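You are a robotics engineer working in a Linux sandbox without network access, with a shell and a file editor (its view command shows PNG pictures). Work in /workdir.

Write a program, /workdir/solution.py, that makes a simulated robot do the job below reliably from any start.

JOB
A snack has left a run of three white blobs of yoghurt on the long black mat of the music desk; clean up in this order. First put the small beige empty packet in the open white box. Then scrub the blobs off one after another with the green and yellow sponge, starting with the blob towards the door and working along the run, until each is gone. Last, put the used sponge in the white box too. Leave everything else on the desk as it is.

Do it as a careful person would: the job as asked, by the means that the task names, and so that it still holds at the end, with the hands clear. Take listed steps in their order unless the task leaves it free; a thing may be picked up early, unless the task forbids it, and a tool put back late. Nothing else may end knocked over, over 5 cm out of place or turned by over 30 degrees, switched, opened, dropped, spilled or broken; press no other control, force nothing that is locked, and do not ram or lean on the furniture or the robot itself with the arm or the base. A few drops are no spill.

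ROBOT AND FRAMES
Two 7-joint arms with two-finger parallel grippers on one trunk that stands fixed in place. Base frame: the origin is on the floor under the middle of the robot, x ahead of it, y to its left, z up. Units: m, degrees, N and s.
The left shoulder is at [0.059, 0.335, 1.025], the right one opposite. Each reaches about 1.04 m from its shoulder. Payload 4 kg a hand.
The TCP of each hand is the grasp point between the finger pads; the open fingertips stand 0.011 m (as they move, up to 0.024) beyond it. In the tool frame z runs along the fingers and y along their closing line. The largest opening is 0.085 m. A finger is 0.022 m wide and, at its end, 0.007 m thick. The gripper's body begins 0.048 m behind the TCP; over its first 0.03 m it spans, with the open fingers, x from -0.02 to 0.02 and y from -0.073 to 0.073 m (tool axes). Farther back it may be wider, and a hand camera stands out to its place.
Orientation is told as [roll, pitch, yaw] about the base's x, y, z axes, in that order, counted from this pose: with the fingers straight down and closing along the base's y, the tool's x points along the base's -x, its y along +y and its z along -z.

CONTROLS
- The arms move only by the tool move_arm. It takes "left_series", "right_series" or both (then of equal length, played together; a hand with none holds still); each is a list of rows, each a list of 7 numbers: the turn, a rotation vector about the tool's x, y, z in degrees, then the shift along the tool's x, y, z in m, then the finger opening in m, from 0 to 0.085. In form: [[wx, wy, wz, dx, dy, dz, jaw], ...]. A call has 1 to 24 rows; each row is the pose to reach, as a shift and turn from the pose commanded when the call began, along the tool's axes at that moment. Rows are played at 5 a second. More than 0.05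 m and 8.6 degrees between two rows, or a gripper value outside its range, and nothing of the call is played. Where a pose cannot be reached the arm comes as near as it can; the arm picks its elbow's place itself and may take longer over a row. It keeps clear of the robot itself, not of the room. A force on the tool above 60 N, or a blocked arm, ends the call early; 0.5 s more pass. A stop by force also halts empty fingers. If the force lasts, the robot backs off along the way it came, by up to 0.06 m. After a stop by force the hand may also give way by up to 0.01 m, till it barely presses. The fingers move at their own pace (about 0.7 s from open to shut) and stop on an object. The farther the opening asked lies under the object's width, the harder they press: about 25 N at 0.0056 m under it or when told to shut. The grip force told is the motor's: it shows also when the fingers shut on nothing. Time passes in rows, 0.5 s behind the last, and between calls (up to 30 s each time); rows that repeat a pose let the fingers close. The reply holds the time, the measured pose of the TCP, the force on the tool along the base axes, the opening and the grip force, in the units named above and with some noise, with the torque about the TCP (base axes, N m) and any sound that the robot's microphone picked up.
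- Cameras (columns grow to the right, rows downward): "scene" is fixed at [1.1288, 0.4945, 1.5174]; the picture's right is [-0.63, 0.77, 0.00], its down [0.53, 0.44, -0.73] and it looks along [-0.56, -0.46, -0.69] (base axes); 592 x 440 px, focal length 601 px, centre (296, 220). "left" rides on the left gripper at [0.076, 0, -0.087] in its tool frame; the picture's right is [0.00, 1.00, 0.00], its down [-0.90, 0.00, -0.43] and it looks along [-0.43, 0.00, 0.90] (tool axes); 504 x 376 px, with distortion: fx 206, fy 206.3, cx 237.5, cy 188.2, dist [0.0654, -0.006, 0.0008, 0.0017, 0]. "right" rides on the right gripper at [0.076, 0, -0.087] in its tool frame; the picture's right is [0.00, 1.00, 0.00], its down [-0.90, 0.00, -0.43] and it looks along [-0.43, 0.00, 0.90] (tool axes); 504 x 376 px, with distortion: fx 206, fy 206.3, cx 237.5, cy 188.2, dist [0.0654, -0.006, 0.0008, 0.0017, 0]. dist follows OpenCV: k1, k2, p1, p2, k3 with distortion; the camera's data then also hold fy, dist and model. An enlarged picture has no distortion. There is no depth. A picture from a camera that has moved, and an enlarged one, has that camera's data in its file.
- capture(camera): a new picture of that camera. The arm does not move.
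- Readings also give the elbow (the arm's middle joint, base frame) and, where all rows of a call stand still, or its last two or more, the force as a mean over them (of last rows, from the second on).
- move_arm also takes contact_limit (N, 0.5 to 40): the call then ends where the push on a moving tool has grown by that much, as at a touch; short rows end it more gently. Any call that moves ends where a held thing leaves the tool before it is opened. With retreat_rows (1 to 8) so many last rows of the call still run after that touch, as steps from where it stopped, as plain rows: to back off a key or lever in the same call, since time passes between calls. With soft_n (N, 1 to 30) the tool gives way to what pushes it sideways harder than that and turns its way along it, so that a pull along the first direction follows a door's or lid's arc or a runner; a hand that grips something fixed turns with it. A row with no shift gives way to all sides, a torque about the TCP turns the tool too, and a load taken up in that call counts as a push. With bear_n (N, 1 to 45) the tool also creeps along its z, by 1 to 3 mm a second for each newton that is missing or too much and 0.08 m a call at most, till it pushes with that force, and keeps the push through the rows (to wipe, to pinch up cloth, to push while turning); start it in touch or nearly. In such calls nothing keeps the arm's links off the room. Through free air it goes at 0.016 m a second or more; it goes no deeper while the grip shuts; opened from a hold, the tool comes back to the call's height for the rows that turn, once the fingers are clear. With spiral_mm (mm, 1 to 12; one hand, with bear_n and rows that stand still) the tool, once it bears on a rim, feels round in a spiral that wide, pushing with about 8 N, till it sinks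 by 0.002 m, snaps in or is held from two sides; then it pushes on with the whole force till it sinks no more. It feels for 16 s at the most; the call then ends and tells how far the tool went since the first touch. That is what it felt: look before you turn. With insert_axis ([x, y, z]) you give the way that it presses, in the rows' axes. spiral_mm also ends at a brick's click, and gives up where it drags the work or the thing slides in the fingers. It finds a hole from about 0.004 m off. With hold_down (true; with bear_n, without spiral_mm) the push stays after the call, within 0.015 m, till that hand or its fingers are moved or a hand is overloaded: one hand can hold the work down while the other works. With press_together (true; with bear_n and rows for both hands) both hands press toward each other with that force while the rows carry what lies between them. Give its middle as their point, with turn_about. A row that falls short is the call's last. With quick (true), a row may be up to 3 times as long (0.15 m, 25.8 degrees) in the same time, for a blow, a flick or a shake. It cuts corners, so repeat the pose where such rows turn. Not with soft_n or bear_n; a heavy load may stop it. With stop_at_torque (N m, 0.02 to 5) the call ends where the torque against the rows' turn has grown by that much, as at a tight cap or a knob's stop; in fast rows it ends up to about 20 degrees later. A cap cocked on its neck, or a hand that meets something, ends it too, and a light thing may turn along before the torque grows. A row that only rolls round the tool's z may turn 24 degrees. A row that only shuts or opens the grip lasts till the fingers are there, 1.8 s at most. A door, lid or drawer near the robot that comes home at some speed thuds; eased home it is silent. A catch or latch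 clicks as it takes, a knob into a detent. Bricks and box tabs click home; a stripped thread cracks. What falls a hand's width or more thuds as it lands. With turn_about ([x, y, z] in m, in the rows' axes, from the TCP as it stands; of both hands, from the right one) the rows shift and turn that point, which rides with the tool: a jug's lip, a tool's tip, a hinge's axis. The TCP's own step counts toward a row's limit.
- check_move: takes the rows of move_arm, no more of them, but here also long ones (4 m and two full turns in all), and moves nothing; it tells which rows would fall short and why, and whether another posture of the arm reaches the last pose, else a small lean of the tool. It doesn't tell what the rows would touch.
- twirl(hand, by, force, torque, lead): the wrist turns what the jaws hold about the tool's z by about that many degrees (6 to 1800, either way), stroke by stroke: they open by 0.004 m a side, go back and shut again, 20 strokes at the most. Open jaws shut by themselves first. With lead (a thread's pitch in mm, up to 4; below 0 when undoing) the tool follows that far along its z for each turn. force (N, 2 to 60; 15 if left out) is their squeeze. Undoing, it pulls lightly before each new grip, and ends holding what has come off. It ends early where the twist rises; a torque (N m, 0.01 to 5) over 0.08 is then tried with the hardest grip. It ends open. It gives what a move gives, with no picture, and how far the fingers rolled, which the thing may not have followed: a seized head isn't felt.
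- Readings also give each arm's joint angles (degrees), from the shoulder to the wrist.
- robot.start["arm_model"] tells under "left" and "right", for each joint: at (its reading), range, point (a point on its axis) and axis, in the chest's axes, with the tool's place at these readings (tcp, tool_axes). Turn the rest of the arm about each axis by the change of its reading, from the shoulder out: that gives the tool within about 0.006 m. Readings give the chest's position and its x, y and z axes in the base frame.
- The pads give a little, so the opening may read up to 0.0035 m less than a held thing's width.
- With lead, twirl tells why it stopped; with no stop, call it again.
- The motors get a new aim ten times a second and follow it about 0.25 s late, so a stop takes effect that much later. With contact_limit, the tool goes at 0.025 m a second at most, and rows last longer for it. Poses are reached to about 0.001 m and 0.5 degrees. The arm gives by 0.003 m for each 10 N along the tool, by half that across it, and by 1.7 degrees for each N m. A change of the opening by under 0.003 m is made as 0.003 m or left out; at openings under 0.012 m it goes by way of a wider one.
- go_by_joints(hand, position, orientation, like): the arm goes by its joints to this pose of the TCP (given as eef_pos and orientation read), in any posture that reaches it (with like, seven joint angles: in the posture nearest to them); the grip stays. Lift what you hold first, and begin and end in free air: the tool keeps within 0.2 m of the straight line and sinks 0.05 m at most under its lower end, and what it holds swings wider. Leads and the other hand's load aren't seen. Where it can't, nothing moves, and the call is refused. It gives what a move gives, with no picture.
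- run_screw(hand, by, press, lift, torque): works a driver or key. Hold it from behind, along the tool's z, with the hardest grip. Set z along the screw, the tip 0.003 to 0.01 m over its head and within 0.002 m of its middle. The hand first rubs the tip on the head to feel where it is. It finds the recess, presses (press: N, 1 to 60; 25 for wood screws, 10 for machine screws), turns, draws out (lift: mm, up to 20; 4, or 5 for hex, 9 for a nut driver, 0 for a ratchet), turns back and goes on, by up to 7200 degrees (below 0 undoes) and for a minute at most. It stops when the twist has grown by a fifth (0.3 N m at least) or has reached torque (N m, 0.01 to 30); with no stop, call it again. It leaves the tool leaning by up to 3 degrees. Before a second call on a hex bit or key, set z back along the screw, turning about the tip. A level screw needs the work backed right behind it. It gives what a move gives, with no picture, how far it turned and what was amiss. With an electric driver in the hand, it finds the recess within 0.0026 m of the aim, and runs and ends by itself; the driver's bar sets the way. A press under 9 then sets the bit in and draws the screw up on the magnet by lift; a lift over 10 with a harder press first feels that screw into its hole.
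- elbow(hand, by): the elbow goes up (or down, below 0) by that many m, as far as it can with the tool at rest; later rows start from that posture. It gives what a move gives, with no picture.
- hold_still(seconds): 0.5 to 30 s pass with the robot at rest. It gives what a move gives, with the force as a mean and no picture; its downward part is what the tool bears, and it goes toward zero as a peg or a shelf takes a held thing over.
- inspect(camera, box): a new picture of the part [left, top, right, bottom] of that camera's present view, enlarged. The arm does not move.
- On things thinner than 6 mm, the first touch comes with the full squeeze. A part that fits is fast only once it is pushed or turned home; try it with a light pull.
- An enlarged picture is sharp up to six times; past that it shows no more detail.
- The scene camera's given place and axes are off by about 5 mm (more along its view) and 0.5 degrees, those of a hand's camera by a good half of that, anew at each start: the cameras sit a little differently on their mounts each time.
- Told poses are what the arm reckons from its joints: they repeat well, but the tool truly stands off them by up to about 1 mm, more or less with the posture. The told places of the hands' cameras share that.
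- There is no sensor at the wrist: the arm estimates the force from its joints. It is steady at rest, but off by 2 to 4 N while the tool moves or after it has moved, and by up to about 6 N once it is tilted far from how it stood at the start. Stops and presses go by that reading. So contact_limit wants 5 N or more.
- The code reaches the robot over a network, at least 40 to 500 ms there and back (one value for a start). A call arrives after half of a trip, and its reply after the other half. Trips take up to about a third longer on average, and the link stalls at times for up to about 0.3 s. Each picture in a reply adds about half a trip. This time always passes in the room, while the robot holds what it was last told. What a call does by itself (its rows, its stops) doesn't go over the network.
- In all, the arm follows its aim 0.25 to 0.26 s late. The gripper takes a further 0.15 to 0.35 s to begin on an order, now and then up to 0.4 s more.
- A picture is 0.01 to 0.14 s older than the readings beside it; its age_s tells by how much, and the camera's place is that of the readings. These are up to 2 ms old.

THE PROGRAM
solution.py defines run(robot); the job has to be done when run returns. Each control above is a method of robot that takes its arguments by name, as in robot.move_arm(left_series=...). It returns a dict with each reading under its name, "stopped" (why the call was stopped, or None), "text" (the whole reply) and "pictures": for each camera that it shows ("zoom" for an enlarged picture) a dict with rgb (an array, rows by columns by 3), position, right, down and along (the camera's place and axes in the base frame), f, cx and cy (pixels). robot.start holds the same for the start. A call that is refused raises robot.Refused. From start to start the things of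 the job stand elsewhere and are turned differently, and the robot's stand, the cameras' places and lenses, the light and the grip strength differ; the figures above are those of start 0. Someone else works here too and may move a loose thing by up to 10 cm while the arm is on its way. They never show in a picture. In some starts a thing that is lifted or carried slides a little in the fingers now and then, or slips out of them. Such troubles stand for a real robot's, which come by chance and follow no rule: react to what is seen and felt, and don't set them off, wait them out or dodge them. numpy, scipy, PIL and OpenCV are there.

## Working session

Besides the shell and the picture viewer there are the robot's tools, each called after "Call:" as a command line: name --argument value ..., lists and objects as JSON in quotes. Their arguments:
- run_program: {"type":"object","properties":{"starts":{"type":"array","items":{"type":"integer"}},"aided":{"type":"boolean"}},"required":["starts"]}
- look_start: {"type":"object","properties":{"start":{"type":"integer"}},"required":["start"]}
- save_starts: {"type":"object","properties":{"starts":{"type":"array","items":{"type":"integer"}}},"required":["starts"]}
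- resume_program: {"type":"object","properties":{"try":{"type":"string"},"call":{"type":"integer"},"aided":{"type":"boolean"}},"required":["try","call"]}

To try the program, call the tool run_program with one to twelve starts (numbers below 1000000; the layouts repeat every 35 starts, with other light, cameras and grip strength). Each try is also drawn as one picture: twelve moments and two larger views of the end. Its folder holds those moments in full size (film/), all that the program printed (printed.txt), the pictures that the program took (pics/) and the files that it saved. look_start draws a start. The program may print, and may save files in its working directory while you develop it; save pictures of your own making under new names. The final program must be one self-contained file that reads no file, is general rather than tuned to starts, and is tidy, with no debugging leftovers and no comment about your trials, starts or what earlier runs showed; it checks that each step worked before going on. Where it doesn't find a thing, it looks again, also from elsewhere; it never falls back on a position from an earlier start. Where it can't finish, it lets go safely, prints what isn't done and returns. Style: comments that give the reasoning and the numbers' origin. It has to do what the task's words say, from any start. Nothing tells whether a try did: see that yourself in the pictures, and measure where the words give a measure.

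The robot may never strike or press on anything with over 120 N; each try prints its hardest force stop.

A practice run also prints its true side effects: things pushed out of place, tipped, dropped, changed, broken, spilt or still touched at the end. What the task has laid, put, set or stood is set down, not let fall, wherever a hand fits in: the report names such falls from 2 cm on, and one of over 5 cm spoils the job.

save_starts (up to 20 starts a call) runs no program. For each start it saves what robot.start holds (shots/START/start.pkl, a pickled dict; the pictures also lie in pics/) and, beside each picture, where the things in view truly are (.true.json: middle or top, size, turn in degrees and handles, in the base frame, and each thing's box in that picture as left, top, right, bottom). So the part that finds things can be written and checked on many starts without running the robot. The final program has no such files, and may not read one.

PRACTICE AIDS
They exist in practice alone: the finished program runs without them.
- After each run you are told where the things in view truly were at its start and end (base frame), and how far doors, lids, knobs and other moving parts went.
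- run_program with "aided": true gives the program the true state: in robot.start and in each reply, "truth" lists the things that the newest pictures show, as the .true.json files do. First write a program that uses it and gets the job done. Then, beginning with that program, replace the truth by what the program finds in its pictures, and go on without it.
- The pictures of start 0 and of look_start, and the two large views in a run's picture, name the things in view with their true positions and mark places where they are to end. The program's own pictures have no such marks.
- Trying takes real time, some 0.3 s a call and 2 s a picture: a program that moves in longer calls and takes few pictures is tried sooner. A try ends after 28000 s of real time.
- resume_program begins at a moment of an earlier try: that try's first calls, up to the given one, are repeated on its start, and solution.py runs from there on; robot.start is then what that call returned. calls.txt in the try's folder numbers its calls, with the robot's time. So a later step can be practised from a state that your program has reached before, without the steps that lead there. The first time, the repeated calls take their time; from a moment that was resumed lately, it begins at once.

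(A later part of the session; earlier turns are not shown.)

View /workdir/view/a.png

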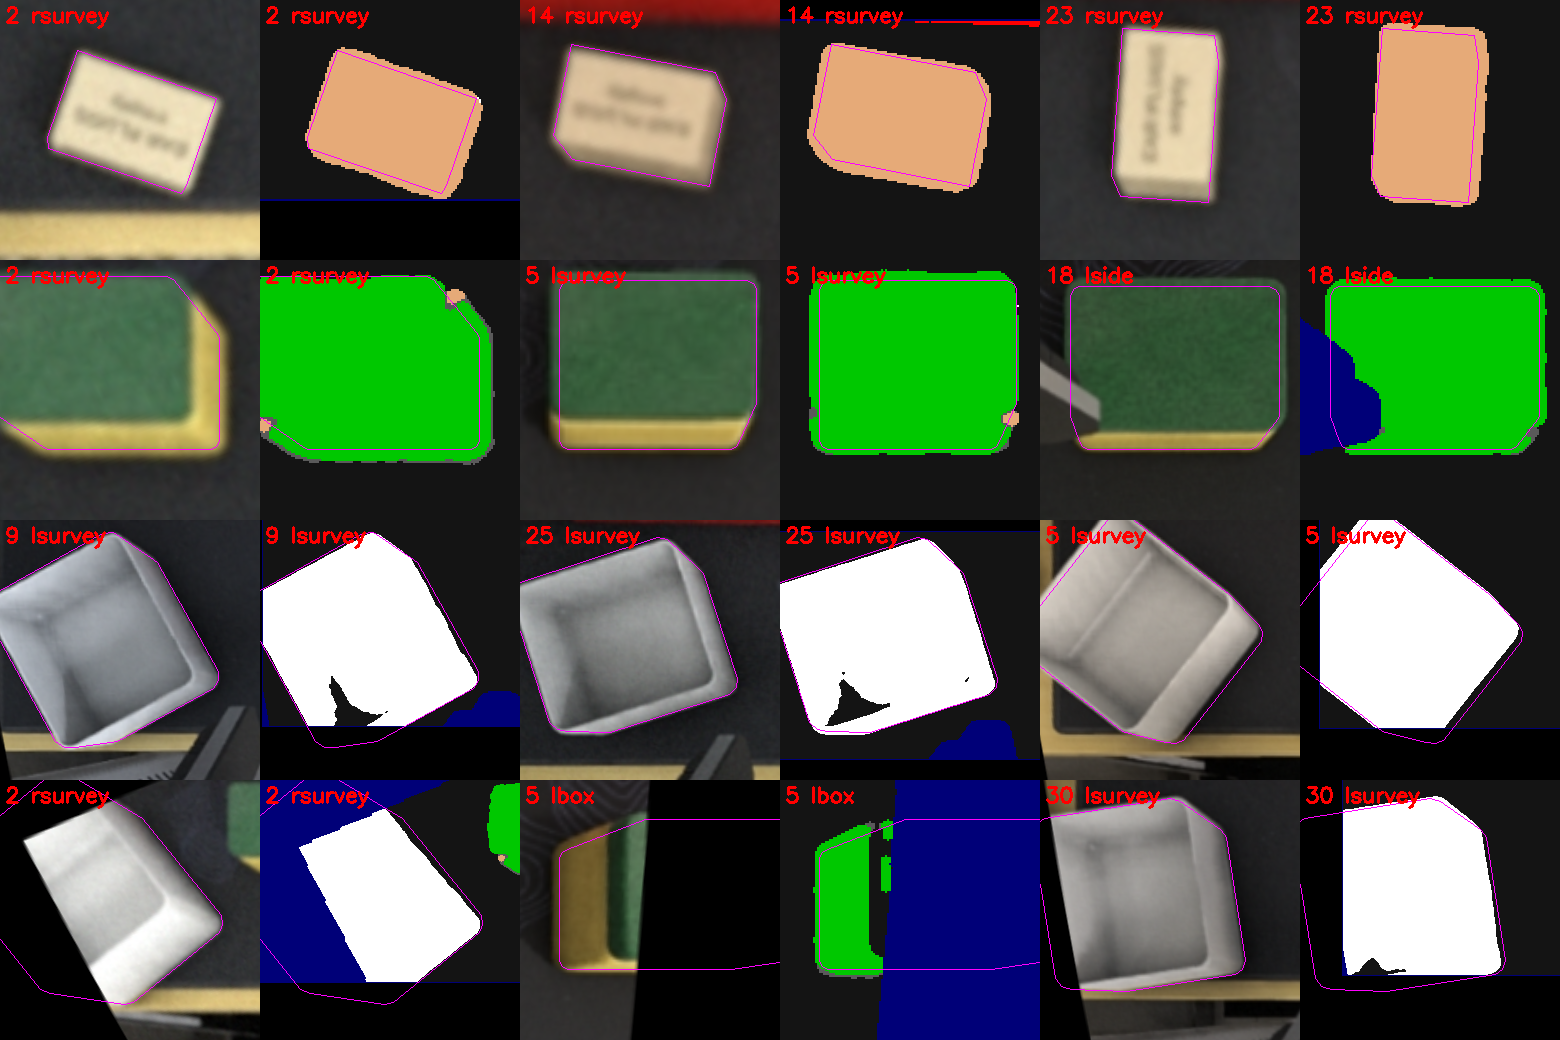

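```bash
cd /workdir && wc -l src/main.py && sed -n 1,420p src/main.py
```

```text
1060 src/main.py
"""Clean the music desk: packet into the box, blobs scrubbed off from the door's end, sponge into the box.

All that the job needs is bright or coloured and lies on a black mat. So the hand cameras' pictures are laid flat on
the mat's plane, and blocks of known size are fitted to the outlines there. The hand on the box's side (the worker)
fills the box and scrubs; the other (the helper) passes on what the worker cannot take, and watches the scrubbing.

Lengths are in m, angles in degrees, places in the base frame. A pose is [x, y, z, yaw, pitch, roll, jaw] of a TCP.
"""
from dataclasses import dataclass, replace
from functools import cached_property, lru_cache
from itertools import combinations, product

import cv2
import numpy as np
from scipy.optimize import least_squares
from scipy.spatial.transform import Rotation


@dataclass(frozen=True)
class Kind:
    """A thing of the job. Its size tells it from the others and undoes the perspective."""
    name: str
    size: tuple
    corner: float = 0.0
    soft: bool = False


PACKET = Kind('packet', (0.070, 0.044, 0.016))
SPONGE = Kind('sponge', (0.090, 0.060, 0.032), corner=0.005, soft=True)
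BOX = Kind('box', (0.150, 0.135, 0.050), corner=0.015)
BOX_WALL = 0.003     # thickness of the box's walls and floor
BLOB_RADIUS = 0.025  # a blob is at most 0.05 across
USUAL_Z = 0.753      # a 3 mm mat on a desk of standard height; checked by triangulation

WRIST = 0.3095       # from the wrist's bend to the TCP, by the arm's model
REACH = 0.722        # from shoulder to wrist; at 0.735 the arm is straight and follows badly
CRUISE = 0.070       # over the mat, for all that travels: 0.02 above the box, the tallest thing on it
TOUCH = 6.0          # N that end a descent; the force reading errs by up to 4 N in motion
OPEN = 0.085


class Setback(Exception):
    """A step went wrong and may be tried again after a new look."""


class Stuck(Exception):
    """The job cannot go on."""


# ---------------------------------------------------------------------------------------------------------- geometry

def heading(yaw):
    return np.array([np.cos(np.radians(yaw)), np.sin(np.radians(yaw))])


def axes_of(attitude):
    """The tool's axes at (yaw, pitch, roll). A pitch above 0 leans the wrist towards heading(yaw), camera on top."""
    return Rotation.from_euler('ZYX', attitude, degrees=True).as_matrix() @ np.diag([-1.0, 1.0, -1.0])


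def placed(points, pose):
    """Points of the tool frame in the base frame."""
    return points @ axes_of(pose[3:6]).T + pose[:3]


def shifted(pose, xy=(0, 0), z=0.0):
    return pose + [*xy, z, 0, 0, 0, 0]


def with_jaw(pose, jaw):
    return np.r_[pose[:6], jaw]


def line(start, end, step=0.035):
    """The poses from start to end, in steps well within a row's limits of 0.05 m and 8.6 degrees."""
    count = int(max(np.linalg.norm((end - start)[:3]) / step, np.abs(end - start)[3:6].sum() / 7.5)) + 1
    return [with_jaw(pose, end[6]) for pose in np.linspace(start, end, count + 1)[1:]]


def tip_length(jaw):
    """How far the fingertips stand beyond the TCP: 0.011 open and 0.024 shut, on the arc of a 57 mm link."""
    return np.sqrt(0.05715 ** 2 - (jaw / 2 - 0.0049) ** 2) - 0.0325


def hand_parts(jaw):
    """The hand as blocks in the tool frame, each given by its 8 corners."""
    tip, face = tip_length(jaw), jaw / 2
    spans = [((-0.020, 0.020), (-face - 0.040, face + 0.040), (-0.065, -0.048)),  # palm and inner links
             ((-0.040, 0.040), (-0.073, 0.073), (-0.125, -0.065)),                # outer links and body
             ((-0.054, 0.097), (-0.017, 0.017), (-0.125, -0.083)),                # camera and its holder
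             ((-0.046, 0.078), (-0.046, 0.046), (-0.180, -0.125))]                # wrist
    for s in (-1, 1):
        spans += [((-0.011, 0.011), (s * face, s * (face + 0.007)), (tip - 0.041, tip)),                 # pad
                  ((-0.0075, 0.0075), (s * face, s * (face + 0.0145)), (tip - 0.041, tip - 0.006)),      # finger
                  ((-0.0135, 0.0135), (s * (face - 0.01), s * (face + 0.0325)), (-0.048, tip - 0.041))]  # knuckle
    return np.array([list(product(*span)) for span in spans])


@lru_cache(maxsize=None)
def hand_points(jaw):
    """Points along the edges of the hand's parts, for measuring clearances."""
    edges = [(a, b) for a, b in combinations(range(8), 2) if a ^ b in (1, 2, 4)]
    return np.vstack([np.linspace(part[a], part[b], 9) for part in hand_parts(jaw) for a, b in edges])


@dataclass(frozen=True)
class Block:
    """A thing that stands level: its middle, the heading of its first side, its size and the height of its foot."""
    xy: np.ndarray
    yaw: float
    size: tuple
    foot: float
    corner: float = 0.0

    @property
    def top(self):
        return self.foot + self.size[2]

    @property
    def sides(self):
        return np.array([heading(self.yaw), heading(self.yaw + 90)])

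    def vertices(self):
        """The corners of its foot in their order round it, then those of its top."""
        half = np.array(self.size[:2]) / 2 - self.corner
        arc = np.add.outer((0, 90, 180, 270), (10, 45, 80) if self.corner else (45,)).ravel()
        ring = (half * np.sign(heading(arc).T) + self.corner * heading(arc).T) @ self.sides + self.xy
        return np.vstack([np.c_[ring, np.full(len(ring), z)] for z in (self.foot, self.top)])

    def outline(self):
        """Points along the edge of its foot."""
        ring = np.split(self.vertices(), 2)[0]
        return np.linspace(ring, np.roll(ring, -1, 0), 12).reshape(-1, 3)

    def beside(self, points):
        """How far the points lie outside its footprint; below 0 inside."""
        out = np.abs((points[..., :2] - self.xy) @ self.sides.T) - np.array(self.size[:2]) / 2 + self.corner
        return np.linalg.norm(np.maximum(out, 0), axis=-1) + np.minimum(out.max(-1), 0) - self.corner

    def off(self, other):
        """How far it lies from another: the farthest that a corner is from the other's nearest."""
        return np.linalg.norm(self.vertices()[:, None, :2] - other.vertices()[:, :2], axis=2).min(1).max()


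@dataclass(frozen=True)
class Grip:
    """A way to hold a thing: its size (along the pads, between them, upwards) and how the hand leans."""
    kind: Kind
    size: tuple
    pitch: float
    roll: float

    @property
    def shut(self):
        # Fully shut fingers would squeeze the sponge out and press the packet with 25 N. These give 6 and 10 N.
        return self.size[1] * 2 / 3 if self.kind.soft else self.size[1] - 0.0045

    @property
    def loose(self):
        """The least opening that lets go."""
        return self.size[1] + 0.005

    @property
    def wide(self):
        """The opening for going down round the thing."""
        return min(OPEN, self.size[1] + 0.016)

    @cached_property
    def offset(self):
        """The TCP's place from the middle of the thing's foot, at yaw 0."""
        axes = axes_of((0, self.pitch, self.roll))
        lowest = min((hand_parts(jaw) @ axes[2]).min() for jaw in (self.shut, self.wide))
        tip = tip_length(self.shut) * axes[:, 2]
        # The tips go as deep as the mat allows; under the sponge's they leave room for it to be pressed down.
        # Only a thing that stands on end is taken higher up, to keep it out of the palm.
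        z = max((0.0065 if self.kind.soft else 0.003) - lowest, self.size[2] - 0.045 - tip[2])
        middle_of_touch = tip + axes[:, 2] / axes[2, 2] * (self.size[2] - z - tip[2]) / 2
        return np.r_[-middle_of_touch[:2], z]

    def block(self, xy, yaw, foot):
        return Block(np.asarray(xy), yaw, self.size, foot, self.kind.corner)

    def corners(self, margin=0.0):
        """The held thing's corners in the tool frame."""
        block = Block(np.zeros(2), 0, np.add(self.size, 2 * margin), -margin)
        return (block.vertices() - self.offset) @ axes_of((0, self.pitch, self.roll))

    def pose(self, xy, yaw, foot, tilt=0, lean=0):
        """The pose that stands the thing there; with the hand's pitch and roll changed, on its lowest corner."""
        attitude = (yaw, self.pitch + tilt, self.roll + lean)
        corners = self.corners() @ axes_of(attitude).T
        return np.r_[xy - corners.mean(0)[:2], foot - corners[:, 2].min(), attitude, self.shut]


# -------------------------------------------------------------------------------------------------------- perception

def disc(cells):
    return cv2.getStructuringElement(cv2.MORPH_ELLIPSE, (cells, cells))


def grown(mask, cells):
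    return cv2.dilate(mask.astype(np.uint8), disc(2 * cells + 1)) > 0


def shrunk(mask, cells):
    return ~grown(~mask, cells)


def opened(mask, cells=2):
    return grown(shrunk(mask, cells), cells)


def patches(mask, least):
    """The mask's connected parts of at least so many cells, the largest first."""
    count, labels, stats, _ = cv2.connectedComponentsWithStats(mask.astype(np.uint8))
    areas = stats[:, cv2.CC_STAT_AREA]
    return [labels == i for i in sorted(range(1, count), key=lambda i: -areas[i]) if areas[i] >= least]


def cast(eye, points, z):
    """Where the rays from the eye through the points meet the height z."""
    return eye[:2] + (points[..., :2] - eye[:2]) * (eye[2] - z) / (eye[2] - points[..., 2:])


def mounted(eye, axes, mount):
    """A camera's place and axes after its mounting error: a shift and a rotation vector in its own axes."""
    return eye + mount[:3] @ axes, Rotation.from_rotvec(mount[3:]).as_matrix() @ axes


def beyond_hull(points, corners):
    """How far the points lie outside the corners' convex hull; below 0 inside."""
    hull = corners[cv2.convexHull(corners.astype(np.float32), returnPoints=False)[:, 0]]
    edges = np.roll(hull, -1, 0) - hull
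    normals = edges[:, ::-1] * (1, -1) / np.linalg.norm(edges, axis=1, keepdims=True)
    return (points @ normals.T - (hull * normals).sum(1)).max(1)


class Picture:
    """A picture by an arm's camera as an ideal pinhole view, with the blocks that hid parts of it."""

    def __init__(self, arm, data, hiding):
        self.arm, self.hiding = arm, hiding
        self.told = np.array(data['position'], float), np.array([data['right'], data['down'], data['along']], float)
        # The told centre counts from the picture's edge, OpenCV from the middle of the first pixel.
        self.lens = np.array([[data['f'], 0, data['cx'] - 0.5],
                              [0, data.get('fy', data['f']), data['cy'] - 0.5], [0, 0, 1]])
        self.rgb = np.ascontiguousarray(data['rgb'], np.uint8)
        self.filled = np.full(self.rgb.shape[:2], 255, np.uint8)
        if 'dist' in data:
            self.rgb, self.filled = (cv2.undistort(image, self.lens, np.array(data['dist'], float))
                                     for image in (self.rgb, self.filled))

    @property
    def camera(self):
        return mounted(*self.told, self.arm.mount)

    def pixels(self, points):
        eye, axes = self.camera
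        scaled = (points - eye) @ axes.T @ self.lens.T
        return scaled[..., :2] / scaled[..., 2:]

    def clear(self):
        """The pixels that show the room. A margin of 5 covers an error of 2.5 mm in the fingertips' place."""
        eye, axes = self.camera
        clear = self.filled.copy()
        for block in self.hiding:
            if ((block - eye) @ axes[2]).min() > 0.002:
                cv2.fillConvexPoly(clear, cv2.convexHull(np.clip(self.pixels(block), -2e4, 2e4).astype(np.int32)), 0)
        return shrunk(clear == 255, 5)

    def door(self):
        """The heading of the door, the one large area of orange-brown wood that is not on the desk, or None."""
        hue, saturation, value = np.moveaxis(cv2.cvtColor(cv2.blur(self.rgb, (3, 3)), cv2.COLOR_RGB2HSV), 2, 0)
        rows, columns = np.indices(hue.shape)
        rays = np.dstack([columns, rows, np.ones(hue.shape)]) @ np.linalg.inv(self.lens).T @ self.camera[1]
        rays /= np.linalg.norm(rays, axis=2, keepdims=True)
        # OpenCV's hue runs to 180: the keyboard's red lies under 4, the desk's yellow over 18.
        wood = (hue >= 5) & (hue <= 16) & (saturation > 110) & (value > 40) & (rays[..., 2] > -0.6)
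        found = patches(opened(wood), 0.01 * wood.size)
        return rays[found[0]].mean(0)[:2] if found else None


class View:
    """A picture laid flat on the mat's plane in cells of 1 mm (rows along x, columns along y), sorted by colour."""
    CELL = 0.001

    def __init__(self, picture, bounds, z):
        self.eye, axes = picture.camera
        self.origin, self.z = bounds[0], z
        rows, columns = (int(n) for n in (bounds[1] - bounds[0]) / self.CELL)
        plane = np.column_stack([(0, self.CELL, 0), (self.CELL, 0, 0), np.r_[self.origin, z] - self.eye])
        rgb, clear = (cv2.warpPerspective(image, picture.lens @ axes @ plane, (columns, rows),
                                          flags=cv2.INTER_LINEAR | cv2.WARP_INVERSE_MAP)
                      for image in (picture.rgb, picture.clear().astype(np.uint8)))
        self.seen = clear > 0
        self.seen[[0, -1]] = self.seen[:, [0, -1]] = False
        rgb = cv2.GaussianBlur(rgb.astype(np.float32), (0, 0), 0.8) + 1
        # Exposure and colour cast differ from picture to picture, so all colours are taken relative to the mat's.
        level = rgb.sum(2)
        dark = self.seen & (level <= 1.3 * np.percentile(level[self.seen], 20)) if self.seen.any() else level > 0
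        r, g, b = np.moveaxis(rgb / np.median(rgb[dark], axis=0), 2, 0)
        light = (r + g + b) / 3 * self.seen
        # Lit things are 3 to 5 times as bright as the mat; their shaded sides keep only their colour. Warmth is
        # 0.1 for white, 0.3 for beige and 0.7 for yellow. Where even blue is burnt out, the thing is white.
        warmth = np.where(rgb[..., 2] > 245, 0, np.log((r + g) / 2 / b))
        self.red = self.seen & (r > 2 * g) & (r > 1.5)
        green = (light > 0.8) & (g > 1.3 * r) & (g > 1.2 * b)
        warm = (light > 0.9) & (warmth > 0.18) & ~self.red
        self.white = (light > 1.9) & (np.abs(warmth) <= 0.18) & ~green
        # Opening drops grain and the thin lines printed on the mat; closing joins the sponge's two layers.
        self.spongy = shrunk(grown(opened(green | warm & (warmth > 0.48)), 2), 2)
        self.beige = opened(warm & ~grown(self.spongy, 1))
        self.bare = self.seen & ~opened((light > 1.9) | green | warm | self.red)

    def places(self, mask):
        return self.origin + np.argwhere(mask) * self.CELL

    def shadow(self, block):
        """The cells that the block covers in this view."""
        cells = np.clip((cast(self.eye, block.vertices(), self.z) - self.origin) / self.CELL, -2e4, 2e4)
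        mask = np.zeros(self.seen.shape, np.uint8)
        return cv2.fillConvexPoly(mask, cv2.convexHull(np.round(cells[:, ::-1]).astype(np.int32)), 1) > 0

    def whole(self, patch):
        return self.seen[grown(patch, 2)].all()

    def blobs(self):
        """The middles of the white patches of a blob's size (about 1300 cells) with bare mat all round."""
        return [self.places(patch).mean(0) for patch in patches(opened(self.white), 600)
                if patch.sum() < 2200 and self.bare[grown(patch, 6) & ~grown(patch, 4)].mean() > 0.97]

    def colour(self, kind):
        return {PACKET: self.beige, SPONGE: self.spongy, BOX: self.white}[kind]

    def find(self, kind):
        """The thing as a block, if it shows well enough to fit one."""
        length, width, height = kind.size
        flat = Block(np.zeros(2), 0, kind.size, self.z, kind.corner)
        # A small thing that has fallen may stand on a side, and the sponge may lie on the packet in the box.
        ways = [flat] if kind is BOX else [flat, replace(flat, size=(length, height, width)),
                                           replace(flat, size=(width, height, length))]
        if kind is SPONGE:
            ways.append(replace(flat, foot=self.z + BOX_WALL + PACKET.size[2]))
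        found = patches(self.colour(kind), 8000 if kind is BOX else 800)[:2]
        if kind is PACKET:
            # Overexposed, it looks white; then only its size tells it from the blobs and the box.
            found += [patch for patch in patches(opened(self.white | self.beige), 2800) if patch.sum() < 6500]
        return next(filter(None, (self.fit(patch, shape) for patch in found for shape in ways)), None)

    def guess(self, kind):
        """A rough block for a thing that is in full view but fits no outline, as when it leans on something."""
        for patch in patches(self.colour(kind), 0.6 * kind.size[0] * kind.size[1] / self.CELL ** 2)[:1]:
            if self.whole(patch):
                cells = np.c_[self.places(patch), np.full(patch.sum(), self.z)]
                middle, (a, b), turn = cv2.minAreaRect(cast(self.eye, cells, self.z + kind.size[2]).astype(np.float32))
                return Block(np.array(middle), turn + 90 * (b > a), kind.size, self.z, kind.corner)
        return None

    def fit(self, patch, shape):
        """The shape, moved so that its outline matches the patch's border; None if there is no one such pose."""
        contours = cv2.findContours(patch.astype(np.uint8), cv2.RETR_EXTERNAL, cv2.CHAIN_APPROX_NONE)[0]
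        cells = np.vstack(contours)[::2, 0, ::-1]
        # The things are convex, so dents in the border are shade or something in front of them.
        true_edge = (beyond_hull(cells, cells) > -3) & shrunk(self.seen, 2)[cells[:, 0], cells[:, 1]]
        border = self.origin + cells[true_edge] * self.CELL
        if len(border) < 40:
            return None

        def block_at(pose):
            return replace(shape, xy=pose[:2] / 1000, yaw=pose[2] % 180)

        def misfit(pose):
            """In mm; blur swells a patch by about half a one."""
            return 1000 * beyond_hull(border, cast(self.eye, block_at(pose).vertices(), self.z)) - 0.5

        def cost(fit):
            return np.minimum(fit.fun ** 2, 16).mean()

        inside = self.places(patch)
        middle = 1000 * cast(self.eye, np.r_[inside.mean(0), self.z], shape.top - shape.size[2] / 3)
        turn = cv2.minAreaRect(inside.astype(np.float32))[2]
        fits = sorted((least_squares(misfit, [*middle, yaw], loss='soft_l1', max_nfev=25)
                       for yaw in turn + np.arange(0, 180, 45)), key=cost)
        block = block_at(fits[0].x)
        rival = min((cost(fit) for fit in fits if block_at(fit.x).off(block) > 0.006), default=np.inf)
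        covered = self.shadow(block)
        in_view = (covered & self.seen).sum() / cv2.contourArea(cv2.convexHull(
            (cast(self.eye, block.vertices(), self.z) / self.CELL).astype(np.float32)))
        # Most of the border must lie on the outline, no other pose may come near, and half the thing must show.
        if cost(fits[0]) < 4 and rival > 1.5 * cost(fits[0]) + 0.7 and in_view > 0.5 and not self.rules_out(block):
            return block
        return None

    def rules_out(self, block):
        """Whether bare mat reaches in where the block should be. Shade within a bright rim does not count."""
        covered = self.shadow(block)
        outside, inside = ~grown(covered, 4), shrunk(covered, 4)
        return sum((patch & inside).sum() for patch in patches(self.bare, 150) if (patch & outside).any()) > 120


def calibrate(pictures, desk):
    """Finds the cameras' mounting errors and the mat's height from the blobs, which all pictures must agree on."""
    arms = list({picture.arm.name: picture.arm for picture in pictures}.values())
    sights = []
    for picture in pictures:
        eye, axes = picture.camera
        for xy in desk.view(picture).blobs():
            gaps = np.linalg.norm(np.array(desk.blobs) - xy, axis=1)
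            if gaps.min() < BLOB_RADIUS:
                sights.append((picture, axes @ (np.r_[xy, desk.z] - eye), gaps.argmin()))

    def errors(values, z):
        mounts, blobs = values[:12].reshape(2, 6), values[12:18].reshape(3, 2)
        misses = []
        for picture, ray, index in sights:
            eye, axes = mounted(*picture.told, mounts[arms.index(picture.arm)])
            misses.append(cast(eye, eye + ray @ axes, values[18] if z is None else z) - blobs[index])
        # Each is weighed by its spread: a blob's middle is seen to 0.6 mm, a mount is off by 2 mm and 0.3 degrees.
        return np.r_[np.ravel(misses) / 0.0006, (mounts / np.repeat([0.002, 0.005], 3)).ravel(),
                     (values[12:18] - np.ravel(desk.blobs)) / 0.05, (values[18] - USUAL_Z) / 0.05]
```

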